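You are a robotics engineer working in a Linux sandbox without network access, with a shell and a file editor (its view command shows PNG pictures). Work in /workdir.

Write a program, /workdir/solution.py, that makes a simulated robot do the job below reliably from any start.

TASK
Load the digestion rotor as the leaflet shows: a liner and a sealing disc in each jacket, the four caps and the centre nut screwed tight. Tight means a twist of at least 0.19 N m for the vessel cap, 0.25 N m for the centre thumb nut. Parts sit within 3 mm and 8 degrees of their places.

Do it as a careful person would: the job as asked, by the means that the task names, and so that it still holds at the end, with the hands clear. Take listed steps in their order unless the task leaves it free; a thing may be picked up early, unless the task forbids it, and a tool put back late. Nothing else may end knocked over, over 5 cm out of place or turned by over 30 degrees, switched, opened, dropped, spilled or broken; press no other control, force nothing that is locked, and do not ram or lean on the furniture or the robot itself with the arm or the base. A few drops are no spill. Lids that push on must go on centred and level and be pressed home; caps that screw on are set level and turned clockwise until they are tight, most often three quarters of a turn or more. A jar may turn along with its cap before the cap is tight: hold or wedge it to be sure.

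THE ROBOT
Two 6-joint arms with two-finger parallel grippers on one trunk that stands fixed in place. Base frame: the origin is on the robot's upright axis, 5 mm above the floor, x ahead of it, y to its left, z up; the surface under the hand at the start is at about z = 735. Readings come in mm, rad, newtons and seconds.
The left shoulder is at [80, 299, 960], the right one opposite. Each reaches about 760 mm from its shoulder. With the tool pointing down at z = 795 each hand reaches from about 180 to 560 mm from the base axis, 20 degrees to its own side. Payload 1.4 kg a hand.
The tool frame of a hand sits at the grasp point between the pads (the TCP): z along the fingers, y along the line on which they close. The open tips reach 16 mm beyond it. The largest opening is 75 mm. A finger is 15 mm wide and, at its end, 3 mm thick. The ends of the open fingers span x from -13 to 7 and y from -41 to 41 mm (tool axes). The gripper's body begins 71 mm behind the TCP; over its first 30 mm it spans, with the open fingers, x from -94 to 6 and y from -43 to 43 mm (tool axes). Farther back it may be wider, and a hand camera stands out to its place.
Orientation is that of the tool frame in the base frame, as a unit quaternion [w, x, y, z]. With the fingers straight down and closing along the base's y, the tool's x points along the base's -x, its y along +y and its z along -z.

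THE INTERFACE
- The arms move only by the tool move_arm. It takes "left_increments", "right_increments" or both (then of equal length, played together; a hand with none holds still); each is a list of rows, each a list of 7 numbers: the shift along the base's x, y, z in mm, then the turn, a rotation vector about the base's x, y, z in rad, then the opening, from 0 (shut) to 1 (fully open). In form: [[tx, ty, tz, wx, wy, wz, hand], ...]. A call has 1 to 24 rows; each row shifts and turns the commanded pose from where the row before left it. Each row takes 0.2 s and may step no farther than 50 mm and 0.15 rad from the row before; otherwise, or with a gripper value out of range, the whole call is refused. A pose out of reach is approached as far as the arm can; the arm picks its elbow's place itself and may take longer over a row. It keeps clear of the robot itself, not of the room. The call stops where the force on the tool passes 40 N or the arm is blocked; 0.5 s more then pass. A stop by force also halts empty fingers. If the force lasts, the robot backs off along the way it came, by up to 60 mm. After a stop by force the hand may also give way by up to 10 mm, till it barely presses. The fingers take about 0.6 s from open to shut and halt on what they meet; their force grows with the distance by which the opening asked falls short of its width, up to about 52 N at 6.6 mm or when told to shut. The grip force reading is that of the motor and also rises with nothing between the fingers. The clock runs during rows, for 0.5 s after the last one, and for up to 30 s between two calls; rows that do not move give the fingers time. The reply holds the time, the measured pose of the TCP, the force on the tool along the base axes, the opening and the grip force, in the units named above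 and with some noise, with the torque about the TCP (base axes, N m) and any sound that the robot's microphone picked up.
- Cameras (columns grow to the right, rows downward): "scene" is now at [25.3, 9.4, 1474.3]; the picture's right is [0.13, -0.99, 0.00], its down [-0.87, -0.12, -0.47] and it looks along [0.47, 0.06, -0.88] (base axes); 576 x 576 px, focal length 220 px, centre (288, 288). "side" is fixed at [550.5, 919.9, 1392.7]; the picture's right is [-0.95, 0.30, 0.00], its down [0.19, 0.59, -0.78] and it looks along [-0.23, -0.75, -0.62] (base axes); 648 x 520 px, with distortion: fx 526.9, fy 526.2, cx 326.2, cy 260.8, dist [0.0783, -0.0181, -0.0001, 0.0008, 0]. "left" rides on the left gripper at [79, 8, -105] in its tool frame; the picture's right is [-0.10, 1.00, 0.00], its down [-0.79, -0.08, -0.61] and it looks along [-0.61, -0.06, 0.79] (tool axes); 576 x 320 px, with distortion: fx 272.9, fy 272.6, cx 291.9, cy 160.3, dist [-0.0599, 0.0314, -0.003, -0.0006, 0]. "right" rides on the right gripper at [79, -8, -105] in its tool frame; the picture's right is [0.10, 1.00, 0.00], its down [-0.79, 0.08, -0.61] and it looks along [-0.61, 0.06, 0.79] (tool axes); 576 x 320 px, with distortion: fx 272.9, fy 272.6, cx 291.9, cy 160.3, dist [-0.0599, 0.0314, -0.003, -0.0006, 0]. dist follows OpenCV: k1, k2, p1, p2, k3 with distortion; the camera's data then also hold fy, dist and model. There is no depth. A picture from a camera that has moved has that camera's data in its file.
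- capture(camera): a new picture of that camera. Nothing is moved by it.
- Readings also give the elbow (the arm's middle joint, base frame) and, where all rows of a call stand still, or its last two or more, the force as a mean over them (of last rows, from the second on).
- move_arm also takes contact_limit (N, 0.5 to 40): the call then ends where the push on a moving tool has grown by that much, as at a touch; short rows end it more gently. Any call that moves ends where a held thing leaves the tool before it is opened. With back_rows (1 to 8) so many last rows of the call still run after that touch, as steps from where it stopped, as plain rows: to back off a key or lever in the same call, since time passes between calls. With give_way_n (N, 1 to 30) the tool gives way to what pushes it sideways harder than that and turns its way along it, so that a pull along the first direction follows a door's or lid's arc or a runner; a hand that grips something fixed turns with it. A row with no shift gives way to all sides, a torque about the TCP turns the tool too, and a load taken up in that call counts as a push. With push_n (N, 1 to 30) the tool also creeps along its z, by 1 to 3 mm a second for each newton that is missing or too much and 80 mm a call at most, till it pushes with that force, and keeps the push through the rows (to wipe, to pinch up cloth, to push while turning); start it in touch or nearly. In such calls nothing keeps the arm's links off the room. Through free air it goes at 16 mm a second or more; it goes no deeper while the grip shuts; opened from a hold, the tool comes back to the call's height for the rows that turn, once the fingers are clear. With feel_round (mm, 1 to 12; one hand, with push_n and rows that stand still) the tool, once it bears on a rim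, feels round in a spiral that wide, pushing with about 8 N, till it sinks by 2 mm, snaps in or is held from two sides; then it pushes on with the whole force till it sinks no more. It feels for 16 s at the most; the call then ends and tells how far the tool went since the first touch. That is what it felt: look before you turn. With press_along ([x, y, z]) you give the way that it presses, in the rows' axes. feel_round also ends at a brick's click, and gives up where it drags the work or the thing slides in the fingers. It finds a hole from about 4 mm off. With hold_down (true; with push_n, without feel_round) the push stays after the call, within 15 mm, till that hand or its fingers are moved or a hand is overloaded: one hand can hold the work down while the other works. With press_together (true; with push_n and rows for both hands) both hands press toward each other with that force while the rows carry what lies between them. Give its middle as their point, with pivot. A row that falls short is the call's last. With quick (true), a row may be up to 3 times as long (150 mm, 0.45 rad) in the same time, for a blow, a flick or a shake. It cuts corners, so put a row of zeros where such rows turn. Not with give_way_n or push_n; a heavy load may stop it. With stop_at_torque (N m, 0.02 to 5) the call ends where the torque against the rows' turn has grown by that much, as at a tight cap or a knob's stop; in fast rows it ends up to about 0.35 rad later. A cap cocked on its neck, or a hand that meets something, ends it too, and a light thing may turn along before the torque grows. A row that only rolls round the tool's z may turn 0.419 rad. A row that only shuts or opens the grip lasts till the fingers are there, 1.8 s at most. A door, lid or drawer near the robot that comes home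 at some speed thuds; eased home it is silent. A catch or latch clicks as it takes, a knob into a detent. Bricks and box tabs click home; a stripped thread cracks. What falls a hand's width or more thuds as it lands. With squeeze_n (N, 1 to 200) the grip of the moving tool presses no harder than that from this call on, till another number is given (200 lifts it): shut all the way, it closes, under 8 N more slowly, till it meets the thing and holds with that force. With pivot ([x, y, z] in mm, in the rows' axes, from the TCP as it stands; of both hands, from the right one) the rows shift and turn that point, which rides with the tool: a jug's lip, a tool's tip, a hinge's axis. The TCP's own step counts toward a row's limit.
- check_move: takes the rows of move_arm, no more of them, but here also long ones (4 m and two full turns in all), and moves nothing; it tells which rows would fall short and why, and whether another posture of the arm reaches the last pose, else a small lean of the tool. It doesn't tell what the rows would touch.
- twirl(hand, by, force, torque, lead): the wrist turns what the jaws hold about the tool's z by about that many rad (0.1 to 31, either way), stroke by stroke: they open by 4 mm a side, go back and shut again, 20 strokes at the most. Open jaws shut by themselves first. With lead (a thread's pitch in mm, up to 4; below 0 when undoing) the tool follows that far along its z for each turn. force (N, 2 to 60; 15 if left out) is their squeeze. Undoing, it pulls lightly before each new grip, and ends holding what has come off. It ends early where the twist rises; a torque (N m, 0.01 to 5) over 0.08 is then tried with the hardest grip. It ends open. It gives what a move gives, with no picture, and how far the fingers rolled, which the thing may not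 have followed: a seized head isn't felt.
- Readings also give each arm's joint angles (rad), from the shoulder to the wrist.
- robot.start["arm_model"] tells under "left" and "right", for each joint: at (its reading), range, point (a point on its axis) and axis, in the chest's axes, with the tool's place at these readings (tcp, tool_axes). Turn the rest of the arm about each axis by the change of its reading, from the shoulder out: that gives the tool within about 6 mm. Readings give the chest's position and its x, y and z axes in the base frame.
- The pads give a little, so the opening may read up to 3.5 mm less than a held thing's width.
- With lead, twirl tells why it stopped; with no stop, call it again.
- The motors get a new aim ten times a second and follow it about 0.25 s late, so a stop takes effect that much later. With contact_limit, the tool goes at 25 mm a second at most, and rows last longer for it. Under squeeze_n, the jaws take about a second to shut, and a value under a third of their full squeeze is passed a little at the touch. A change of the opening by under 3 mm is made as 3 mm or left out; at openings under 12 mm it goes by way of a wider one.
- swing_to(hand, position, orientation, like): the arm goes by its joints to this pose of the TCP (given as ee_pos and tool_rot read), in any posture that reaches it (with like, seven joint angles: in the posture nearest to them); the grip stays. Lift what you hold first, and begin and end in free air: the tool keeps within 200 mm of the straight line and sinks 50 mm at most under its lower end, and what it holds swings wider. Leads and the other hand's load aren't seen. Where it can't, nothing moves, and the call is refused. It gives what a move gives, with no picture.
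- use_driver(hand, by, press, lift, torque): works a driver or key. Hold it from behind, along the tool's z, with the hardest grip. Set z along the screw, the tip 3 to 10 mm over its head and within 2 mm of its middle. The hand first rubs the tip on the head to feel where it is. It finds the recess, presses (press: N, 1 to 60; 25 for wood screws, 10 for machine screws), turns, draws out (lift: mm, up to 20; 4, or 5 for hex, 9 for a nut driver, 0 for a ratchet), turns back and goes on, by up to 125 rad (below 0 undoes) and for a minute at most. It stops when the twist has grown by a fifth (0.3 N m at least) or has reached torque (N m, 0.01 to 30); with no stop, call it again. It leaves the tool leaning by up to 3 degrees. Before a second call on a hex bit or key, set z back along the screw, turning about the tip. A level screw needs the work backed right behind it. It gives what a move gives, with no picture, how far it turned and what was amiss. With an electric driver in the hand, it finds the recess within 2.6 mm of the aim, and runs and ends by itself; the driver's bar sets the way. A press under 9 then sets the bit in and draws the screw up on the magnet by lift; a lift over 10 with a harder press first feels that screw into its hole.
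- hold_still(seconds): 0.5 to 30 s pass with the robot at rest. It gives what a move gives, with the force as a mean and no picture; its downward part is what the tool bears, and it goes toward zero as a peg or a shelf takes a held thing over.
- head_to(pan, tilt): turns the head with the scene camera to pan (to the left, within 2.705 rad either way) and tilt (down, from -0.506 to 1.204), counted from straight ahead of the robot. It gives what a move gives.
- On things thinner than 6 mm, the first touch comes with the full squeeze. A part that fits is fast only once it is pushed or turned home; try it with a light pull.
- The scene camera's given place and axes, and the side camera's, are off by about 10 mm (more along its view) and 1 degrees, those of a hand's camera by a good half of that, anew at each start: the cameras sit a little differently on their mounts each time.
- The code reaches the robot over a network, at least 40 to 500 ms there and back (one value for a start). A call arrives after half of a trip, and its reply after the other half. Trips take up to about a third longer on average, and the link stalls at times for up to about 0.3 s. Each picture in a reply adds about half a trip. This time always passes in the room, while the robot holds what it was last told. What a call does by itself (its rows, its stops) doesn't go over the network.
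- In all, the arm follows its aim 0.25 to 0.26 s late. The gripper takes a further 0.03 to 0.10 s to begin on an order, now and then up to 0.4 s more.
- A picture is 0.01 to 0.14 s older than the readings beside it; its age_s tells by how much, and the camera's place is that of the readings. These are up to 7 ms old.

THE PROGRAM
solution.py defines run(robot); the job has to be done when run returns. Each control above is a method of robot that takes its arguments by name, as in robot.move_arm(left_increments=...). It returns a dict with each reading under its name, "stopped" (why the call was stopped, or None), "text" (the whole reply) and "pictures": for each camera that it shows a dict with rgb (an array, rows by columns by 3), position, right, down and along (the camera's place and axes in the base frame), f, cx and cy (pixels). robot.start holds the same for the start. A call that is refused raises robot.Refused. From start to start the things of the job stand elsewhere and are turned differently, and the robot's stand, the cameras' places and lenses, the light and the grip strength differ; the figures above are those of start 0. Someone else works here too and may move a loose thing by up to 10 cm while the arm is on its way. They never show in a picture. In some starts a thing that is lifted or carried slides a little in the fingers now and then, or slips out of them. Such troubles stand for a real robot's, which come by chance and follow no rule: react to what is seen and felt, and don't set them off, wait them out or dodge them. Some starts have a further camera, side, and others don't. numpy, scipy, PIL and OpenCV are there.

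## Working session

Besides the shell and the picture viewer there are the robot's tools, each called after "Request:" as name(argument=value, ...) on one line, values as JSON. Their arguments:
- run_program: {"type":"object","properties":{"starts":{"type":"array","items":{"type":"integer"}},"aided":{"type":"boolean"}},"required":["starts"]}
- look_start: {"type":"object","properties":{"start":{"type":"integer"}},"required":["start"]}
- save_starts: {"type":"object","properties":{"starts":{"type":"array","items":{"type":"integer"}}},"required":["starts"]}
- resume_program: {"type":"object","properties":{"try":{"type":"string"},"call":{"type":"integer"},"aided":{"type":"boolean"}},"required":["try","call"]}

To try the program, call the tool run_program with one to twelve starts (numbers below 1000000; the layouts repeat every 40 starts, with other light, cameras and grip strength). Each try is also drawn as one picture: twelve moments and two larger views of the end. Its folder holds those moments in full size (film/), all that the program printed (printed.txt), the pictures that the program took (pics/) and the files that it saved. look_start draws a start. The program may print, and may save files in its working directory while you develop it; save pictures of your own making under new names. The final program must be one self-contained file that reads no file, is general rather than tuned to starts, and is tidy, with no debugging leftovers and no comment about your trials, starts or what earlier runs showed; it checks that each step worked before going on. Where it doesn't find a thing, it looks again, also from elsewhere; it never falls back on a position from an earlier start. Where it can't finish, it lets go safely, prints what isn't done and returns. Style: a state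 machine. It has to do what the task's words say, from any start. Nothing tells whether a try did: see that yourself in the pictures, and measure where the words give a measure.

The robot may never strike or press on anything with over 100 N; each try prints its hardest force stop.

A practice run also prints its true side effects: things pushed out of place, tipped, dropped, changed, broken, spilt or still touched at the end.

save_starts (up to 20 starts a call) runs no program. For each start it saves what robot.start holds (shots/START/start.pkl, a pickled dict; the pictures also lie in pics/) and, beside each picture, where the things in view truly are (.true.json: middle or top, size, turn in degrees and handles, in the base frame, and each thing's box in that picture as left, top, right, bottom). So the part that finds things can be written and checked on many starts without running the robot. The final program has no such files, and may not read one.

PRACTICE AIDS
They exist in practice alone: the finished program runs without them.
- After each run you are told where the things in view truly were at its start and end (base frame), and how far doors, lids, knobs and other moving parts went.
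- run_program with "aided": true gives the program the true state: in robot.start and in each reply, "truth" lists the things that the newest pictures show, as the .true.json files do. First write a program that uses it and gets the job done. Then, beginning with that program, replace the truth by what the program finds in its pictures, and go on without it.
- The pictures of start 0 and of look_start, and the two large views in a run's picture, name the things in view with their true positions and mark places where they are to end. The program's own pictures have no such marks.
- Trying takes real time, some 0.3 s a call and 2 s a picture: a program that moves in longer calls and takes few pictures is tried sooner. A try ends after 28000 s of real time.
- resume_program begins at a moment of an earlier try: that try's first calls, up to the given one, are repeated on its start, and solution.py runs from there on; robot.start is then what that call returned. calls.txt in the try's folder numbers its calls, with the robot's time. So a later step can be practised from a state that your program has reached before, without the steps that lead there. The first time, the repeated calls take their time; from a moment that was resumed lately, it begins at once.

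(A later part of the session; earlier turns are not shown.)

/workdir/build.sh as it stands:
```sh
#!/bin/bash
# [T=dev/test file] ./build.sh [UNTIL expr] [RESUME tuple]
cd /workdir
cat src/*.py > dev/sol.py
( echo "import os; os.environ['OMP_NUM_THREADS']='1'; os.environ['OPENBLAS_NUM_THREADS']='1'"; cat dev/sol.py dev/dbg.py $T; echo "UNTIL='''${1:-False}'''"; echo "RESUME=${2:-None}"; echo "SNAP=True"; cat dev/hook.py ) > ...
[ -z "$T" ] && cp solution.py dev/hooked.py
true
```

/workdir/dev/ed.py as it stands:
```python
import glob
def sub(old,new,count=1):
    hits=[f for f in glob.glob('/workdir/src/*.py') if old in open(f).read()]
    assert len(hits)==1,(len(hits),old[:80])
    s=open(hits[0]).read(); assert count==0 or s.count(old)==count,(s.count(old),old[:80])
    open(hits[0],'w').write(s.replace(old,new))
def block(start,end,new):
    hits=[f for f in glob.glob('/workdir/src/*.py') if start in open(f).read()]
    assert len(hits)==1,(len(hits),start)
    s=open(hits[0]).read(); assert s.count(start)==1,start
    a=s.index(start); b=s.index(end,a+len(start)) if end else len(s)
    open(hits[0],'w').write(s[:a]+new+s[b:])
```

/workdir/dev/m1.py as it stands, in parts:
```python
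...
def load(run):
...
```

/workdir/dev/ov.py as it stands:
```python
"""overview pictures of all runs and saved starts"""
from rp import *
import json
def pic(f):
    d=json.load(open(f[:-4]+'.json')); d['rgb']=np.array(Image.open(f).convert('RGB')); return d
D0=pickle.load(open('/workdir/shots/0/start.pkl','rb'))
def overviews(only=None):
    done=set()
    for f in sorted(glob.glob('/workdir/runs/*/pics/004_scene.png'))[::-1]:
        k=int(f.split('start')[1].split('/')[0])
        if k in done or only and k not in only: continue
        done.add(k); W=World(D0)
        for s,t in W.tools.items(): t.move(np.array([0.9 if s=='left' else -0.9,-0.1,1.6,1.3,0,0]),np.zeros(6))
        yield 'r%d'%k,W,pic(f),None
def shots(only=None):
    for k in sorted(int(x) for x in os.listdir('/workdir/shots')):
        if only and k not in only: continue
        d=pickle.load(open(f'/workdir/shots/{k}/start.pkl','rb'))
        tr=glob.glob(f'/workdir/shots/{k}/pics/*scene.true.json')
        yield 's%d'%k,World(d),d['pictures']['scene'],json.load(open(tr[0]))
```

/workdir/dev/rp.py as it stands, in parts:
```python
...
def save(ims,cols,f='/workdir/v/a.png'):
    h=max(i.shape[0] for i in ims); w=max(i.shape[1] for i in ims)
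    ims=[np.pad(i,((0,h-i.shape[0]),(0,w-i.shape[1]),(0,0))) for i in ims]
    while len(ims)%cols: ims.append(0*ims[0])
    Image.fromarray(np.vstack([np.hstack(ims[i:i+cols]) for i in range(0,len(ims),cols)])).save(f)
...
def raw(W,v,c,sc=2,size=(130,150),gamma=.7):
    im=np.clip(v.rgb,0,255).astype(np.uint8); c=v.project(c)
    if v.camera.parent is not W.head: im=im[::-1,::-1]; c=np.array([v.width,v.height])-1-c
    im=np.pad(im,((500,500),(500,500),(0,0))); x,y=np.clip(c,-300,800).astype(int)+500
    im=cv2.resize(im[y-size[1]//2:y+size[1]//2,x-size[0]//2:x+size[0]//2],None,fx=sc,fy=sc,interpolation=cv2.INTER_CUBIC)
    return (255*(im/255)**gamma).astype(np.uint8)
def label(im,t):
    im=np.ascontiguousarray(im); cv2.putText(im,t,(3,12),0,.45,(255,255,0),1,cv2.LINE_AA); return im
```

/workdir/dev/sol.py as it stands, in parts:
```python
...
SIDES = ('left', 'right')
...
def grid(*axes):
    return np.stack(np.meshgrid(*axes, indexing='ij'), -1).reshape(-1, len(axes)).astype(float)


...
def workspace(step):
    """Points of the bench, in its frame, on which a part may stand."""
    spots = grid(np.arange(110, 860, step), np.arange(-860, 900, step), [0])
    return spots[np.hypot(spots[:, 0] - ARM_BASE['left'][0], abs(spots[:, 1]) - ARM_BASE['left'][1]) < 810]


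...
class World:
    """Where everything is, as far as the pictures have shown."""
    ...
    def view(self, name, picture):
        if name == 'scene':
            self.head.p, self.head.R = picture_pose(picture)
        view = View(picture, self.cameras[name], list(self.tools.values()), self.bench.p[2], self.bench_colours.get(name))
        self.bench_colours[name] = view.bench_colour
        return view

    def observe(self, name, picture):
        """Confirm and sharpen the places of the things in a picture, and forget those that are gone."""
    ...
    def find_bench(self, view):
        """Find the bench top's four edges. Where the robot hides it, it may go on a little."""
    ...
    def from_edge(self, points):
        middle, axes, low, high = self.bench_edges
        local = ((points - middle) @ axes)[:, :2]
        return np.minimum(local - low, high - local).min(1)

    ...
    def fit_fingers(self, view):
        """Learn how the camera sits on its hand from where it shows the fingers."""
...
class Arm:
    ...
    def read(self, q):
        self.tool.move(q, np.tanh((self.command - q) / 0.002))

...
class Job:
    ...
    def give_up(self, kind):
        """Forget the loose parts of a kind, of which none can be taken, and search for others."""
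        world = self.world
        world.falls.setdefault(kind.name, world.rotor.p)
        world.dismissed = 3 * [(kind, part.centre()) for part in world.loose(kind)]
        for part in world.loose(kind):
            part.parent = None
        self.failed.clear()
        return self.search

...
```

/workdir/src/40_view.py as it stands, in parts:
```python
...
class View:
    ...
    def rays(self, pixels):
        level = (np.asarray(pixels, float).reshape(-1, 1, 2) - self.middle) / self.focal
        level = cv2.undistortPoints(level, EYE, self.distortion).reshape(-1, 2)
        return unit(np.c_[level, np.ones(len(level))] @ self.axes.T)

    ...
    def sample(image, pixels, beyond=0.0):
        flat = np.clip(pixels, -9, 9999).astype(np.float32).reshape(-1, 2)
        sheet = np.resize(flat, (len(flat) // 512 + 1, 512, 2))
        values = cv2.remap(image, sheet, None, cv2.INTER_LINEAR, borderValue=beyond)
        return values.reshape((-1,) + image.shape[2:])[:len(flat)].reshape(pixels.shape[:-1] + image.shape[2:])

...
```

View /workdir/v/a.png

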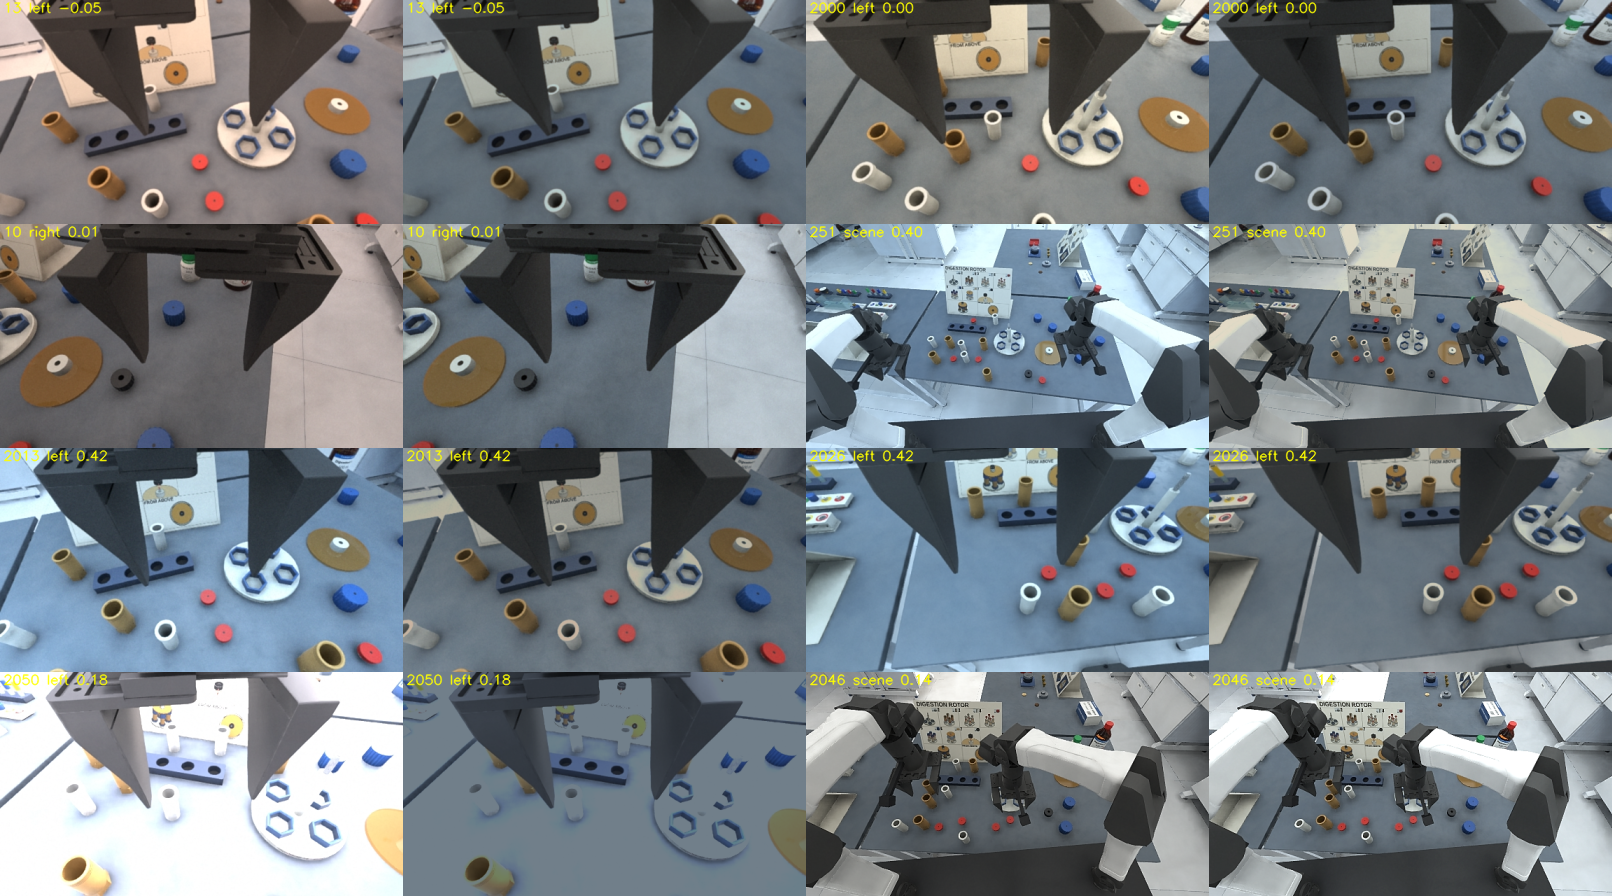

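```bash
cd /workdir/dev && cat > k5.py <<'E'
from ov import *
res=[]
for k in sorted(int(x) for x in os.listdir('/workdir/shots')):
    d=pickle.load(open(f'/workdir/shots/{k}/start.pkl','rb')); W=World(d)
    for name in ('scene','left','right'):
        v=W.view(name,d['pictures'][name])
        px=grid(np.arange(6,v.width,6),np.arange(6,v.height,6)); rays=v.rays(px)
        sp=v.eye+rays*((W.bench.p[2]-v.eye[2])/np.minimum(rays[:,2],-1e-3))[:,None]
        c=v.sample(v.raw.astype(np.float32),px)
        ok=(abs(sp[:,0]-520)<220)&(abs(sp[:,1])<500)&(v.sample(v.hidden,px)<.5)
        res.append((np.percentile(c[ok,1],70),k,name))
res.sort(reverse=True); print(res[:12])
ims=[]
for _,k,name in [(0,2050,'scene'),(0,2050,'right')]+res[:7]:
    im=pickle.load(open(f'/workdir/shots/{k}/start.pkl','rb'))['pictures'][name]['rgb']
    ims.append(label(im[130:450] if name=='scene' else im[::-1,::-1],'%d %s'%(k,name)))
save(ims,3)
E
python k5.py
```

```text
[(np.float32(255.0), 2050, 'left'), (np.float32(178.0), 27, 'left'), (np.float32(176.0), 27, 'right'), (np.float32(175.0), 2072, 'left'), (np.float32(167.0), 6, 'left'), (np.float32(166.0), 2071, 'right'), (np.float32(166.0), 2032, 'right'), (np.float32(165.0), 29, 'left'), (np.float32(164.0), 2024, 'left'), (np.float32(164.0), 24, 'left'), (np.float32(163.0), 2046, 'right'), (np.float32(162.0), 2066, 'right')]
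```

View /workdir/v/a.png

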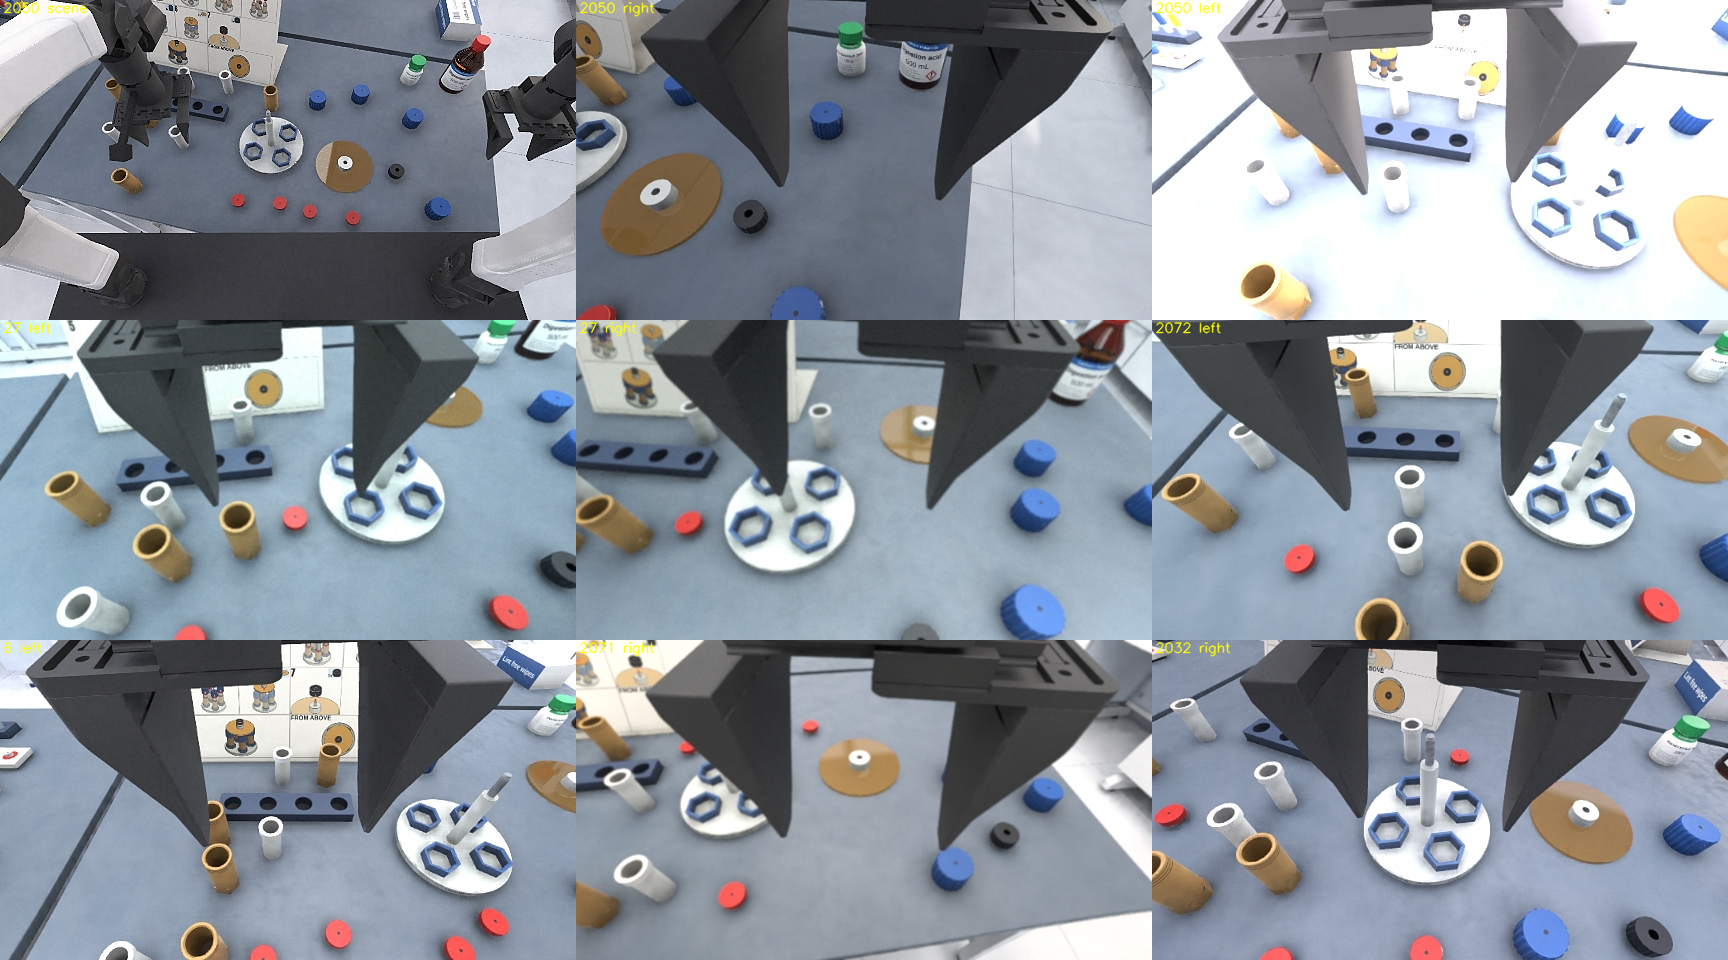

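```bash
cd /workdir/dev && python - <<'E'
from ed import *
block('''        blueness = np.log(colours[:, 2] / colours[:, 0])
        plain = (abs(spots''','''        usual = bench if''','''        blueness = np.log(colours[:, 2] / colours[:, 0])
        shown = (abs(spots[:, 0] - 480) < 320) & (abs(spots[:, 1]) < 750) & (self.sample(self.hidden, pixels) < 0.5)
        middle = shown & (abs(spots[:, 0] - 520) < 220) & (abs(spots[:, 1]) < 500)
        plain = shown & (abs(blueness - 0.2) < 0.36) & (colours[:, 1] > 45) & (colours.max(1) < 250)
        if self.bench_colour is None and plain[middle].sum() > max(100, middle.sum() / 2):
            self.bench_colour = np.median(colours[plain & middle], 0)
''')
E
cd .. && ./build.sh "spy.n>2500" && cd dev && cat > k6.py <<'E'
from ov import *
import time
bad=0
for k in sorted(int(x) for x in os.listdir('/workdir/shots'))[int(sys.argv[1])::2]:
    d=pickle.load(open(f'/workdir/shots/{k}/start.pkl','rb')); W=World(d); msg=[]
    for s in SIDES:
        W.fit_fingers(W.view(s,d['pictures'][s]))
        if s not in W.mounts_known: msg.append('mount '+s)
    v=W.observe('scene',d['pictures']['scene'])
    msg+=['nocolour '+n for n,c in W.bench_colours.items() if c is None]
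    if not W.rotor.parent: msg.append('no rotor')
    else:
        W.find_bench(v); m,a,lo,hi=W.bench_edges
        if lo[0]>-255 or hi[0]<380 or lo[1]>-570 or hi[1]<570: msg.append('edges %s %s'%(lo,hi))
    if msg: print(k,msg)
E
(python k6.py 0 & python k6.py 1; wait)
```

```text
1 ['edges [-1006 -1006] [202 606]']
23 ['edges [-274 -642] [218 602]']
25 ['edges [ -274 -1006] [190 598]']
27 ['edges [-1006  -830] [206 890]']
29 ['edges [ -286 -1006] [178 806]']
33 ['edges [ -278 -1006] [182 598]']
35 ['edges [ -274 -1006] [194 598]']
39 ['edges [ -266 -1006] [214 602]']
51 ['edges [ -270 -1006] [210 602]']
76 ['edges [-270 -602] [ 206 1006]']
1036 ['edges [-174 -574] [ 246 1006]']
2009 ['no rotor']
2023 ['no rotor']
2025 ['edges [ -274 -1006] [202 598]']
2033 ['edges [-274 -686] [ 194 1006]']
2037 ['edges [-490 -946] [ 370 1006]']
2039 ['edges [-270 -814] [218 602]']
2047 ['edges [-1006 -1006] [206 602]']
2051 ['edges [ -274 -1006] [198 606]']
2055 ['edges [-278 -678] [ 214 1006]']
2057 ['edges [-214 -778] [ 426 1006]']
2063 ['edges [-274 -598] [214 606]']
2065 ['edges [ -270 -1006] [198 598]']
2073 ['edges [-278 -742] [198 610]']
0 ['edges [-1006  -786] [282 538]']
4 ['edges [ -282 -1006] [186 598]']
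6 ['no rotor']
8 ['edges [-282 -698] [218 606]']
16 ['edges [-282 -830] [182 598]']
24 ['no rotor']
32 ['edges [-518 -874] [ 266 1006]']
36 ['edges [-274 -614] [ 206 1006]']
38 ['edges [-278 -630] [202 598]']
40 ['edges [-1006 -1006] [206 874]']
2000 ['edges [-1006  -738] [ 194 1006]']
2002 ['edges [ -274 -1006] [226 606]']
2004 ['no rotor']
2006 ['edges [-254 -714] [206 606]']
2010 ['edges [-222 -850] [ 242 1006]']
2020 ['edges [-282 -798] [194 610]']
2024 ['edges [-1006 -1006] [214 602]']
2026 ['edges [-1006  -794] [182 602]']
2028 ['edges [ -270 -1006] [202 602]']
2032 ['edges [-282 -726] [206 602]']
2046 ['no rotor']
2048 ['edges [-274 -730] [222 602]']
2050 ['nocolour left']
2052 ['edges [-274 -666] [374 854]']
2060 ['edges [-286 -818] [246 602]']
2068 ['edges [-270 -766] [170 810]']
2072 ['edges [-238 -726] [ 486 1006]']
```

```bash
cd /workdir/dev && python - <<'E'
from ed import *
sub('''of which none can be taken, and search for others."""
        world = self.world
''','''of which none can be taken, and search more widely for others."""
        world, spots = self.world, workspace(2.7)
        world.spots = spots[world.from_edge(spots) > -100 * self.setbacks[None, 'search']]
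''')
E
cd .. && ./build.sh "spy.n>2500" && awk 'length>130' dev/sol.py; python -c "
import ast;ast.parse(open('solution.py').read())"
```

```text
(no output)
```

Request:
run_program(starts=[251,2050,13,2000,2013,2026,10,27,2046,2072,2068])

```text
start 251: the program ran to its end; ended at 1670 s after 1053 calls; force stops 0; side effects: none; picture: runs/054_start251/film.png
truly, at the start (base frame, mm): pressure jacket middle [365.0, 91.0, 773.0], turned -17.0 degrees; sample liner middle [470.0, 210.0, 769.0], turned -67.0 degrees; sealing disc middle [468.0, 146.0, 742.0], turned 36.0 degrees; pressure jacket middle [568.0, 305.0, 773.0], turned 162.0 degrees; sample liner middle [730.0, 55.0, 769.0], turned -112.0 degrees; sealing disc middle [753.0, 197.0, 742.0], turned -103.0 degrees; pressure jacket middle [544.0, 118.0, 773.0], turned 151.0 degrees; sample liner middle [577.0, 403.0, 769.0], turned 6.0 degrees; sealing disc middle [336.0, -169.0, 742.0], turned -173.0 degrees; pressure jacket middle [473.0, 366.0, 773.0], turned 96.0 degrees; sample liner middle [541.0, 235.0, 769.0], turned -9.0 degrees; sealing disc middle [478.0, 280.0, 742.0], turned 24.0 degrees; rotor shield middle [497.0, -235.0, 745.0], turned -111.0 degrees; vessel cap middle [655.0, -285.0, 752.0], turned 48.0 degrees; vessel cap middle [541.0, -523.0, 752.0], turned -177.0 degrees; vessel cap middle [740.0, -210.0, 752.0], turned -18.0 degrees
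truly, at the end (base frame, mm): pressure jacket middle [529.0, -54.0, 789.0], turned -42.0 degrees; sample liner middle [606.0, -68.0, 803.0], turned -102.0 degrees; sealing disc middle [607.0, -69.0, 839.0], turned 28.0 degrees; pressure jacket middle [543.0, 23.0, 789.0], turned 138.0 degrees; sample liner middle [619.0, 8.0, 803.0], turned -142.0 degrees; sealing disc middle [619.0, 8.0, 839.0], turned -156.0 degrees; pressure jacket middle [606.0, -68.0, 789.0], turned -161.0 degrees; sample liner middle [543.0, 22.0, 803.0], turned -58.0 degrees; sealing disc middle [543.0, 22.0, 839.0], turned -157.0 degrees; pressure jacket middle [620.0, 9.0, 789.0], turned 18.0 degrees; sample liner middle [529.0, -54.0, 803.0], turned -50.0 degrees; sealing disc middle [529.0, -54.0, 839.0], turned -39.0 degrees; rotor shield middle [575.0, -22.0, 869.0], turned -134.0 degrees; vessel cap middle [606.0, -68.0, 837.0], turned 93.0 degrees; vessel cap middle [529.0, -54.0, 837.0], turned -117.0 degrees; vessel cap middle [620.0, 8.0, 837.0], turned 3.0 degrees
t1670 w3488 n1053 mem236 [4, 4, 4, 4, 1, 1] 5 survey1 search3 choose25 inspec4 approa22 grasp22 carry19 align20 insert19 releas18 check18 set_do4 screw5 finish1 report1

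start 2050: the program ran to its end; ended at 1630 s after 861 calls; force stops 0; side effects: none; picture: runs/054_start2050/film.png
truly, at the start (base frame, mm): pressure jacket middle [581.0, 488.0, 790.0], turned 159.0 degrees; sample liner middle [633.0, 302.0, 786.0], turned -140.0 degrees; sealing disc middle [235.0, -53.0, 759.0], turned -88.0 degrees; pressure jacket middle [501.0, 395.0, 790.0], turned 123.0 degrees; sample liner middle [620.0, 180.0, 786.0], turned -157.0 degrees; sealing disc middle [256.0, 20.0, 759.0], turned 94.0 degrees; pressure jacket middle [303.0, 396.0, 790.0], turned 122.0 degrees; sample liner middle [430.0, 289.0, 786.0], turned 62.0 degrees; sealing disc middle [263.0, 124.0, 759.0], turned 170.0 degrees; pressure jacket middle [558.0, 48.0, 790.0], turned 65.0 degrees; sample liner middle [442.0, 463.0, 786.0], turned -33.0 degrees; sealing disc middle [218.0, -157.0, 759.0], turned 139.0 degrees; rotor shield middle [364.0, -150.0, 762.0], turned -2.0 degrees; vessel cap middle [239.0, -365.0, 769.0], turned 5.0 degrees; vessel cap middle [505.0, -356.0, 769.0], turned -146.0 degrees; vessel cap middle [569.0, -88.0, 769.0], turned -66.0 degrees
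truly, at the end (base frame, mm): pressure jacket middle [378.0, 17.0, 806.0], turned 134.0 degrees; sample liner middle [378.0, 17.0, 820.0], turned -128.0 degrees; sealing disc middle [378.0, 16.0, 856.0], turned -155.0 degrees; pressure jacket middle [453.0, -2.0, 806.0], turned 75.0 degrees; sample liner middle [473.0, 74.0, 820.0], turned -125.0 degrees; sealing disc middle [453.0, -2.0, 856.0], turned 146.0 degrees; pressure jacket middle [397.0, 93.0, 806.0], turned 15.0 degrees; sample liner middle [397.0, 92.0, 820.0], turned 0.0 degrees; sealing disc middle [397.0, 92.0, 856.0], turned -176.0 degrees; pressure jacket middle [472.0, 74.0, 806.0], turned 15.0 degrees; sample liner middle [453.0, -1.0, 820.0], turned -101.0 degrees; sealing disc middle [473.0, 74.0, 856.0], turned -163.0 degrees; rotor shield middle [425.0, 45.0, 886.0], turned 36.0 degrees; vessel cap middle [453.0, -2.0, 854.0], turned 86.0 degrees; vessel cap middle [397.0, 93.0, 854.0], turned -58.0 degrees; vessel cap middle [472.0, 74.0, 854.0], turned -37.0 degrees
t1629 w3199 n861 mem247 [4, 4, 4, 4, 1, 1] 5 survey1 search3 choose22 inspec4 approa19 grasp19 carry19 align19 insert18 releas18 check18 set_do1 screw5 finish1 report1

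start 13: the program ran to its end; ended at 1363 s after 793 calls; force stops 0; side effects: none; picture: runs/054_start13/film.png
truly, at the start (base frame, mm): pressure jacket middle [364.0, 425.0, 780.0], turned 45.0 degrees; sample liner middle [356.0, 620.0, 776.0], turned -137.0 degrees; sealing disc middle [227.0, 212.0, 749.0], turned -145.0 degrees; pressure jacket middle [246.0, 96.0, 780.0], turned -96.0 degrees; sample liner middle [572.0, 352.0, 776.0], turned -170.0 degrees; sealing disc middle [397.0, 252.0, 749.0], turned -61.0 degrees; pressure jacket middle [509.0, 562.0, 780.0], turned -57.0 degrees; sample liner middle [318.0, 335.0, 776.0], turned 104.0 degrees; sealing disc middle [317.0, 235.0, 749.0], turned 111.0 degrees; pressure jacket middle [260.0, 493.0, 780.0], turned -145.0 degrees; sample liner middle [245.0, 410.0, 776.0], turned 55.0 degrees; sealing disc middle [248.0, -13.0, 749.0], turned -148.0 degrees; rotor shield middle [496.0, -112.0, 752.0], turned -81.0 degrees; vessel cap middle [695.0, -267.0, 759.0], turned 101.0 degrees; vessel cap middle [349.0, -40.0, 759.0], turned -59.0 degrees; vessel cap middle [484.0, -311.0, 759.0], turned 161.0 degrees
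truly, at the end (base frame, mm): pressure jacket middle [413.0, 148.0, 796.0], turned -24.0 degrees; sample liner middle [501.0, 81.0, 810.0], turned 124.0 degrees; sealing disc middle [424.0, 70.0, 846.0], turned 130.0 degrees; pressure jacket middle [490.0, 159.0, 796.0], turned -24.0 degrees; sample liner middle [424.0, 70.0, 810.0], turned -157.0 degrees; sealing disc middle [501.0, 81.0, 846.0], turned -79.0 degrees; pressure jacket middle [424.0, 71.0, 796.0], turned 156.0 degrees; sample liner middle [413.0, 148.0, 810.0], turned 52.0 degrees; sealing disc middle [489.0, 158.0, 846.0], turned 153.0 degrees; pressure jacket middle [501.0, 82.0, 796.0], turned 156.0 degrees; sample liner middle [489.0, 158.0, 810.0], turned 14.0 degrees; sealing disc middle [412.0, 147.0, 846.0], turned -107.0 degrees; rotor shield middle [457.0, 115.0, 876.0], turned -29.0 degrees; vessel cap middle [501.0, 82.0, 844.0], turned 167.0 degrees; vessel cap middle [413.0, 148.0, 844.0], turned -23.0 degrees; vessel cap middle [424.0, 71.0, 844.0], turned -147.0 degrees
t1363 w2817 n793 mem247 [4, 4, 4, 4, 1, 1] 5 survey1 search2 choose21 inspec4 approa19 grasp19 carry19 align19 insert19 releas18 check18 screw5 recove1 finish1 report1

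start 2000: the program ran to its end; ended at 1511 s after 797 calls; force stops 0; side effects: none; picture: runs/054_start2000/film.png
truly, at the start (base frame, mm): pressure jacket middle [410.0, 337.0, 778.0], turned -40.0 degrees; sample liner middle [451.0, 263.0, 774.0], turned -116.0 degrees; sealing disc middle [207.0, -15.0, 747.0], turned 150.0 degrees; pressure jacket middle [598.0, 395.0, 778.0], turned 15.0 degrees; sample liner middle [316.0, 394.0, 774.0], turned -119.0 degrees; sealing disc middle [370.0, 199.0, 747.0], turned 57.0 degrees; pressure jacket middle [445.0, 482.0, 778.0], turned 100.0 degrees; sample liner middle [371.0, 492.0, 774.0], turned -125.0 degrees; sealing disc middle [605.0, 32.0, 747.0], turned 71.0 degrees; pressure jacket middle [678.0, 99.0, 778.0], turned -111.0 degrees; sample liner middle [255.0, 209.0, 774.0], turned 98.0 degrees; sealing disc middle [298.0, 8.0, 747.0], turned -138.0 degrees; rotor shield middle [426.0, -161.0, 750.0], turned -88.0 degrees; vessel cap middle [255.0, -85.0, 757.0], turned -103.0 degrees; vessel cap middle [465.0, -337.0, 757.0], turned 78.0 degrees; vessel cap middle [584.0, -360.0, 757.0], turned -101.0 degrees
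truly, at the end (base frame, mm): pressure jacket middle [400.0, 110.0, 794.0], turned -97.0 degrees; sample liner middle [471.0, 25.0, 808.0], turned -139.0 degrees; sealing disc middle [478.0, 104.0, 844.0], turned 164.0 degrees; pressure jacket middle [393.0, 32.0, 794.0], turned 22.0 degrees; sample liner middle [478.0, 103.0, 808.0], turned -135.0 degrees; sealing disc middle [400.0, 110.0, 844.0], turned 18.0 degrees; pressure jacket middle [471.0, 25.0, 794.0], turned 23.0 degrees; sample liner middle [400.0, 110.0, 808.0], turned 156.0 degrees; sealing disc middle [472.0, 26.0, 844.0], turned 94.0 degrees; pressure jacket middle [478.0, 103.0, 794.0], turned -96.0 degrees; sample liner middle [393.0, 32.0, 808.0], turned -151.0 degrees; sealing disc middle [393.0, 32.0, 844.0], turned -174.0 degrees; rotor shield middle [436.0, 67.0, 875.0], turned -43.0 degrees; vessel cap middle [400.0, 110.0, 842.0], turned -56.0 degrees; vessel cap middle [478.0, 103.0, 842.0], turned 142.0 degrees; vessel cap middle [393.0, 32.0, 842.0], turned -42.0 degrees
t1511 w2966 n797 mem240 [4, 4, 4, 4, 1, 1] 5 survey1 search4 choose27 inspec4 approa23 grasp23 carry18 align18 insert18 releas18 check18 set_do4 recove3 screw5 finish1 report1

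start 2013: the program ran to its end; ended at 1499 s after 864 calls; force stops 0; side effects: none; picture: runs/054_start2013/film.png
truly, at the start (base frame, mm): pressure jacket middle [364.0, 425.0, 782.0], turned 45.0 degrees; sample liner middle [356.0, 620.0, 778.0], turned -137.0 degrees; sealing disc middle [227.0, 212.0, 751.0], turned -145.0 degrees; pressure jacket middle [246.0, 96.0, 782.0], turned -96.0 degrees; sample liner middle [572.0, 352.0, 778.0], turned -170.0 degrees; sealing disc middle [397.0, 252.0, 751.0], turned -61.0 degrees; pressure jacket middle [509.0, 562.0, 782.0], turned -57.0 degrees; sample liner middle [318.0, 335.0, 778.0], turned 104.0 degrees; sealing disc middle [317.0, 235.0, 751.0], turned 111.0 degrees; pressure jacket middle [260.0, 493.0, 782.0], turned -145.0 degrees; sample liner middle [245.0, 410.0, 778.0], turned 55.0 degrees; sealing disc middle [248.0, -13.0, 751.0], turned -148.0 degrees; rotor shield middle [496.0, -112.0, 754.0], turned -81.0 degrees; vessel cap middle [695.0, -267.0, 761.0], turned 101.0 degrees; vessel cap middle [349.0, -40.0, 761.0], turned -59.0 degrees; vessel cap middle [484.0, -311.0, 761.0], turned 161.0 degrees
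truly, at the end (base frame, mm): pressure jacket middle [501.0, 82.0, 798.0], turned 37.0 degrees; sample liner middle [412.0, 147.0, 812.0], turned 146.0 degrees; sealing disc middle [424.0, 70.0, 848.0], turned 127.0 degrees; pressure jacket middle [490.0, 159.0, 798.0], turned -24.0 degrees; sample liner middle [424.0, 70.0, 812.0], turned -151.0 degrees; sealing disc middle [501.0, 81.0, 848.0], turned -77.0 degrees; pressure jacket middle [413.0, 148.0, 798.0], turned -144.0 degrees; sample liner middle [501.0, 81.0, 812.0], turned 74.0 degrees; sealing disc middle [490.0, 159.0, 848.0], turned 157.0 degrees; pressure jacket middle [424.0, 70.0, 798.0], turned -24.0 degrees; sample liner middle [490.0, 159.0, 812.0], turned 67.0 degrees; sealing disc middle [412.0, 147.0, 848.0], turned -98.0 degrees; rotor shield middle [457.0, 114.0, 878.0], turned -30.0 degrees; vessel cap middle [501.0, 82.0, 846.0], turned -109.0 degrees; vessel cap middle [413.0, 148.0, 846.0], turned -27.0 degrees; vessel cap middle [424.0, 70.0, 846.0], turned -86.0 degrees
t1498 w3012 n864 mem241 [4, 4, 4, 4, 1, 1] 5 survey1 search5 choose31 inspec4 approa25 grasp24 carry20 align18 insert18 releas18 check18 recove3 set_do3 screw5 drag1 finish1 report1

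start 2026: the program ran to its end; ended at 1282 s after 837 calls; force stops 0; side effects: none; picture: runs/054_start2026/film.png
truly, at the start (base frame, mm): pressure jacket middle [273.0, 366.0, 782.0], turned -81.0 degrees; sample liner middle [292.0, 445.0, 778.0], turned 47.0 degrees; sealing disc middle [360.0, 387.0, 751.0], turned -3.0 degrees; pressure jacket middle [579.0, 539.0, 782.0], turned -113.0 degrees; sample liner middle [615.0, 254.0, 778.0], turned -20.0 degrees; sealing disc middle [306.0, 280.0, 751.0], turned 99.0 degrees; pressure jacket middle [397.0, 325.0, 782.0], turned -13.0 degrees; sample liner middle [490.0, 236.0, 778.0], turned 100.0 degrees; sealing disc middle [628.0, 112.0, 751.0], turned -24.0 degrees; pressure jacket middle [615.0, 401.0, 782.0], turned 128.0 degrees; sample liner middle [264.0, 219.0, 778.0], turned 118.0 degrees; sealing disc middle [350.0, 209.0, 751.0], turned 100.0 degrees; rotor shield middle [482.0, -97.0, 754.0], turned -93.0 degrees; vessel cap middle [330.0, -1.0, 761.0], turned -107.0 degrees; vessel cap middle [300.0, -127.0, 761.0], turned 170.0 degrees; vessel cap middle [686.0, -18.0, 761.0], turned 67.0 degrees
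truly, at the end (base frame, mm): pressure jacket middle [517.0, 135.0, 798.0], turned -92.0 degrees; sample liner middle [517.0, 57.0, 812.0], turned -37.0 degrees; sealing disc middle [439.0, 135.0, 848.0], turned -49.0 degrees; pressure jacket middle [439.0, 57.0, 798.0], turned -92.0 degrees; sample liner middle [439.0, 57.0, 812.0], turned -2.0 degrees; sealing disc middle [517.0, 134.0, 848.0], turned 147.0 degrees; pressure jacket middle [517.0, 57.0, 798.0], turned -32.0 degrees; sample liner middle [439.0, 135.0, 812.0], turned 67.0 degrees; sealing disc middle [439.0, 57.0, 848.0], turned -82.0 degrees; pressure jacket middle [439.0, 134.0, 798.0], turned 89.0 degrees; sample liner middle [517.0, 135.0, 812.0], turned 176.0 degrees; sealing disc middle [517.0, 56.0, 848.0], turned 83.0 degrees; rotor shield middle [479.0, 95.0, 879.0], turned -48.0 degrees; vessel cap middle [517.0, 57.0, 846.0], turned -85.0 degrees; vessel cap middle [439.0, 134.0, 846.0], turned -146.0 degrees; vessel cap middle [517.0, 135.0, 846.0], turned 120.0 degrees
t1282 w2828 n837 mem242 [4, 4, 4, 4, 1, 1] 5 survey1 search1 choose21 inspec4 approa20 grasp20 carry19 align20 insert19 releas18 check18 set_do2 screw5 finish1 report1

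start 10: the program ran to its end; ended at 1596 s after 812 calls; force stops 0; side effects: none; picture: runs/054_start10/film.png
truly, at the start (base frame, mm): pressure jacket middle [581.0, 488.0, 775.0], turned 159.0 degrees; sample liner middle [633.0, 302.0, 771.0], turned -140.0 degrees; sealing disc middle [235.0, -53.0, 744.0], turned -88.0 degrees; pressure jacket middle [501.0, 395.0, 775.0], turned 123.0 degrees; sample liner middle [620.0, 180.0, 771.0], turned -157.0 degrees; sealing disc middle [256.0, 20.0, 744.0], turned 94.0 degrees; pressure jacket middle [303.0, 396.0, 775.0], turned 122.0 degrees; sample liner middle [430.0, 289.0, 771.0], turned 62.0 degrees; sealing disc middle [263.0, 124.0, 744.0], turned 170.0 degrees; pressure jacket middle [558.0, 48.0, 775.0], turned 65.0 degrees; sample liner middle [442.0, 463.0, 771.0], turned -33.0 degrees; sealing disc middle [218.0, -157.0, 744.0], turned 139.0 degrees; rotor shield middle [364.0, -150.0, 747.0], turned -2.0 degrees; vessel cap middle [239.0, -365.0, 754.0], turned 5.0 degrees; vessel cap middle [505.0, -356.0, 754.0], turned -146.0 degrees; vessel cap middle [569.0, -88.0, 754.0], turned -66.0 degrees
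truly, at the end (base frame, mm): pressure jacket middle [472.0, 74.0, 791.0], turned 134.0 degrees; sample liner middle [378.0, 17.0, 805.0], turned -128.0 degrees; sealing disc middle [378.0, 17.0, 841.0], turned -131.0 degrees; pressure jacket middle [453.0, -2.0, 791.0], turned 75.0 degrees; sample liner middle [472.0, 74.0, 805.0], turned -123.0 degrees; sealing disc middle [453.0, -3.0, 841.0], turned 129.0 degrees; pressure jacket middle [397.0, 93.0, 791.0], turned 14.0 degrees; sample liner middle [397.0, 93.0, 805.0], turned 7.0 degrees; sealing disc middle [397.0, 92.0, 841.0], turned -172.0 degrees; pressure jacket middle [378.0, 17.0, 791.0], turned 134.0 degrees; sample liner middle [453.0, -2.0, 805.0], turned -103.0 degrees; sealing disc middle [472.0, 74.0, 841.0], turned -150.0 degrees; rotor shield middle [425.0, 46.0, 871.0], turned 36.0 degrees; vessel cap middle [453.0, -2.0, 839.0], turned 88.0 degrees; vessel cap middle [397.0, 93.0, 839.0], turned -61.0 degrees; vessel cap middle [472.0, 74.0, 839.0], turned -40.0 degrees
t1596 w3129 n812 mem235 [4, 4, 4, 4, 1, 1] 5 survey1 search3 choose22 inspec4 approa19 grasp18 carry18 align18 insert18 releas18 check18 screw5 finish1 report1

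start 27: the program ran to its end; ended at 1493 s after 834 calls; force stops 0; side effects: none; picture: runs/054_start27/film.png
truly, at the start (base frame, mm): pressure jacket middle [440.0, 419.0, 786.0], turned -94.0 degrees; sample liner middle [414.0, 302.0, 782.0], turned -93.0 degrees; sealing disc middle [245.0, -73.0, 755.0], turned -134.0 degrees; pressure jacket middle [365.0, 204.0, 786.0], turned -140.0 degrees; sample liner middle [294.0, 355.0, 782.0], turned 174.0 degrees; sealing disc middle [390.0, 137.0, 755.0], turned 155.0 degrees; pressure jacket middle [202.0, 247.0, 786.0], turned -94.0 degrees; sample liner middle [570.0, -14.0, 782.0], turned 154.0 degrees; sealing disc middle [259.0, 266.0, 755.0], turned -96.0 degrees; pressure jacket middle [348.0, 292.0, 786.0], turned -91.0 degrees; sample liner middle [567.0, 197.0, 782.0], turned -14.0 degrees; sealing disc middle [217.0, -179.0, 755.0], turned 170.0 degrees; rotor shield middle [615.0, -183.0, 758.0], turned 177.0 degrees; vessel cap middle [451.0, -323.0, 765.0], turned 145.0 degrees; vessel cap middle [319.0, -281.0, 765.0], turned -92.0 degrees; vessel cap middle [551.0, -353.0, 765.0], turned 147.0 degrees
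truly, at the end (base frame, mm): pressure jacket middle [467.0, 45.0, 802.0], turned -93.0 degrees; sample liner middle [389.0, 47.0, 816.0], turned -142.0 degrees; sealing disc middle [465.0, -34.0, 852.0], turned -103.0 degrees; pressure jacket middle [387.0, -31.0, 802.0], turned 146.0 degrees; sample liner middle [465.0, -33.0, 816.0], turned 123.0 degrees; sealing disc middle [389.0, 47.0, 852.0], turned 127.0 degrees; pressure jacket middle [465.0, -33.0, 802.0], turned -154.0 degrees; sample liner middle [468.0, 45.0, 816.0], turned 98.0 degrees; sealing disc middle [468.0, 45.0, 852.0], turned -20.0 degrees; pressure jacket middle [389.0, 47.0, 802.0], turned -153.0 degrees; sample liner middle [388.0, -31.0, 816.0], turned 2.0 degrees; sealing disc middle [388.0, -31.0, 852.0], turned 78.0 degrees; rotor shield middle [427.0, 7.0, 882.0], turned 163.0 degrees; vessel cap middle [465.0, -33.0, 850.0], turned 152.0 degrees; vessel cap middle [389.0, 47.0, 850.0], turned -27.0 degrees; vessel cap middle [387.0, -31.0, 850.0], turned -171.0 degrees
t1493 w3048 n834 mem237 [4, 4, 4, 4, 1, 1] 5 survey1 search1 choose20 inspec4 approa19 grasp19 carry18 align19 insert19 releas18 check18 set_do1 screw5 finish1 report1

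start 2046: the program ran to its end; ended at 1324 s after 769 calls; force stops 0; side effects: none; picture: runs/054_start2046/film.png
truly, at the start (base frame, mm): pressure jacket middle [318.0, 331.0, 782.0], turned -42.0 degrees; sample liner middle [459.0, 244.0, 778.0], turned -148.0 degrees; sealing disc middle [323.0, 172.0, 751.0], turned -5.0 degrees; pressure jacket middle [415.0, 316.0, 782.0], turned 105.0 degrees; sample liner middle [312.0, 417.0, 778.0], turned 177.0 degrees; sealing disc middle [311.0, -37.0, 751.0], turned -32.0 degrees; pressure jacket middle [605.0, 125.0, 782.0], turned 139.0 degrees; sample liner middle [617.0, 209.0, 778.0], turned 118.0 degrees; sealing disc middle [304.0, 269.0, 751.0], turned 101.0 degrees; pressure jacket middle [491.0, 328.0, 782.0], turned -24.0 degrees; sample liner middle [242.0, 152.0, 778.0], turned -177.0 degrees; sealing disc middle [284.0, 27.0, 751.0], turned 62.0 degrees; rotor shield middle [535.0, -362.0, 754.0], turned 85.0 degrees; vessel cap middle [367.0, -312.0, 761.0], turned 35.0 degrees; vessel cap middle [357.0, -560.0, 761.0], turned 83.0 degrees; vessel cap middle [627.0, -88.0, 761.0], turned -63.0 degrees
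truly, at the end (base frame, mm): pressure jacket middle [394.0, -81.0, 798.0], turned 20.0 degrees; sample liner middle [404.0, -3.0, 812.0], turned 174.0 degrees; sealing disc middle [481.0, -13.0, 848.0], turned -49.0 degrees; pressure jacket middle [404.0, -3.0, 798.0], turned 22.0 degrees; sample liner middle [471.0, -90.0, 812.0], turned 36.0 degrees; sealing disc middle [471.0, -90.0, 848.0], turned -28.0 degrees; pressure jacket middle [471.0, -90.0, 798.0], turned 20.0 degrees; sample liner middle [481.0, -13.0, 812.0], turned 64.0 degrees; sealing disc middle [403.0, -3.0, 848.0], turned 106.0 degrees; pressure jacket middle [481.0, -13.0, 798.0], turned -39.0 degrees; sample liner middle [394.0, -81.0, 812.0], turned 134.0 degrees; sealing disc middle [394.0, -81.0, 848.0], turned 22.0 degrees; rotor shield middle [437.0, -46.0, 878.0], turned 89.0 degrees; vessel cap middle [394.0, -81.0, 846.0], turned 74.0 degrees; vessel cap middle [481.0, -13.0, 846.0], turned 133.0 degrees; vessel cap middle [471.0, -90.0, 846.0], turned -108.0 degrees
t1324 w2722 n769 mem236 [4, 4, 4, 4, 1, 1] 5 survey1 search1 choose21 inspec3 approa20 grasp20 carry18 align19 insert19 releas18 check18 set_do2 screw5 finish1 report1

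start 2072: the program ran to its end; ended at 1452 s after 870 calls; force stops 0; side effects: none; picture: runs/054_start2072/film.png
truly, at the start (base frame, mm): pressure jacket middle [450.0, 390.0, 771.0], turned 72.0 degrees; sample liner middle [364.0, 137.0, 767.0], turned 45.0 degrees; sealing disc middle [243.0, 23.0, 740.0], turned 20.0 degrees; pressure jacket middle [288.0, 160.0, 771.0], turned 145.0 degrees; sample liner middle [552.0, 361.0, 767.0], turned 107.0 degrees; sealing disc middle [378.0, 267.0, 740.0], turned -125.0 degrees; pressure jacket middle [661.0, 208.0, 771.0], turned 59.0 degrees; sample liner middle [441.0, 130.0, 767.0], turned 81.0 degrees; sealing disc middle [595.0, -112.0, 740.0], turned -46.0 degrees; pressure jacket middle [331.0, 68.0, 771.0], turned 25.0 degrees; sample liner middle [588.0, -29.0, 767.0], turned 42.0 degrees; sealing disc middle [286.0, -121.0, 740.0], turned 94.0 degrees; rotor shield middle [515.0, -311.0, 743.0], turned 77.0 degrees; vessel cap middle [396.0, -524.0, 750.0], turned 104.0 degrees; vessel cap middle [508.0, -460.0, 750.0], turned -57.0 degrees; vessel cap middle [199.0, -224.0, 750.0], turned 70.0 degrees
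truly, at the end (base frame, mm): pressure jacket middle [417.0, -40.0, 787.0], turned 16.0 degrees; sample liner middle [402.0, -117.0, 801.0], turned 13.0 degrees; sealing disc middle [402.0, -117.0, 837.0], turned -32.0 degrees; pressure jacket middle [402.0, -117.0, 787.0], turned 77.0 degrees; sample liner middle [417.0, -40.0, 801.0], turned 46.0 degrees; sealing disc middle [417.0, -40.0, 837.0], turned -166.0 degrees; pressure jacket middle [478.0, -132.0, 787.0], turned -162.0 degrees; sample liner middle [478.0, -132.0, 801.0], turned 123.0 degrees; sealing disc middle [494.0, -55.0, 837.0], turned -74.0 degrees; pressure jacket middle [493.0, -55.0, 787.0], turned 16.0 degrees; sample liner middle [493.0, -55.0, 801.0], turned 2.0 degrees; sealing disc middle [479.0, -133.0, 837.0], turned -164.0 degrees; rotor shield middle [448.0, -86.0, 868.0], turned 69.0 degrees; vessel cap middle [402.0, -117.0, 835.0], turned 166.0 degrees; vessel cap middle [493.0, -55.0, 835.0], turned -22.0 degrees; vessel cap middle [478.0, -132.0, 835.0], turned -175.0 degrees
t1452 w2887 n870 mem237 [4, 4, 4, 4, 1, 1] 5 survey1 search3 choose28 inspec4 approa25 grasp24 carry19 align18 insert18 releas18 check18 set_do5 recove1 screw5 finish1 report1

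start 2068: the program ran to its end; ended at 1464 s after 918 calls; force stops 0; side effects: none; picture: runs/054_start2068/film.png
truly, at the start (base frame, mm): pressure jacket middle [351.0, -86.0, 785.0], turned 57.0 degrees; sample liner middle [331.0, 192.0, 781.0], turned -61.0 degrees; sealing disc middle [264.0, 200.0, 754.0], turned -120.0 degrees; pressure jacket middle [371.0, 38.0, 785.0], turned 142.0 degrees; sample liner middle [519.0, 469.0, 781.0], turned 53.0 degrees; sealing disc middle [652.0, -69.0, 754.0], turned -26.0 degrees; pressure jacket middle [649.0, 136.0, 785.0], turned 5.0 degrees; sample liner middle [402.0, 295.0, 781.0], turned 142.0 degrees; sealing disc middle [496.0, 202.0, 754.0], turned 102.0 degrees; pressure jacket middle [630.0, 3.0, 785.0], turned -8.0 degrees; sample liner middle [661.0, 345.0, 781.0], turned 114.0 degrees; sealing disc middle [382.0, -249.0, 754.0], turned -121.0 degrees; rotor shield middle [614.0, -220.0, 757.0], turned -95.0 degrees; vessel cap middle [430.0, -477.0, 764.0], turned -173.0 degrees; vessel cap middle [550.0, -434.0, 764.0], turned 153.0 degrees; vessel cap middle [337.0, -381.0, 764.0], turned 140.0 degrees
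truly, at the end (base frame, mm): pressure jacket middle [465.0, -71.0, 801.0], turned 87.0 degrees; sample liner middle [465.0, 6.0, 815.0], turned -90.0 degrees; sealing disc middle [542.0, 6.0, 851.0], turned -172.0 degrees; pressure jacket middle [465.0, 7.0, 801.0], turned 147.0 degrees; sample liner middle [465.0, -71.0, 815.0], turned 3.0 degrees; sealing disc middle [543.0, -72.0, 851.0], turned 0.0 degrees; pressure jacket middle [542.0, -72.0, 801.0], turned -91.0 degrees; sample liner middle [543.0, 6.0, 815.0], turned 88.0 degrees; sealing disc middle [465.0, 6.0, 851.0], turned 73.0 degrees; pressure jacket middle [543.0, 6.0, 801.0], turned -33.0 degrees; sample liner middle [542.0, -72.0, 815.0], turned 80.0 degrees; sealing disc middle [465.0, -72.0, 851.0], turned -89.0 degrees; rotor shield middle [504.0, -32.0, 881.0], turned -103.0 degrees; vessel cap middle [465.0, -71.0, 849.0], turned -115.0 degrees; vessel cap middle [542.0, -72.0, 849.0], turned 160.0 degrees; vessel cap middle [465.0, 7.0, 849.0], turned 171.0 degrees
t1464 w3174 n918 mem238 [4, 4, 4, 4, 1, 1] 5 survey1 search3 choose23 inspec4 approa20 grasp20 carry18 align18 insert18 releas18 check18 set_do2 screw5 finish1 report1
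```

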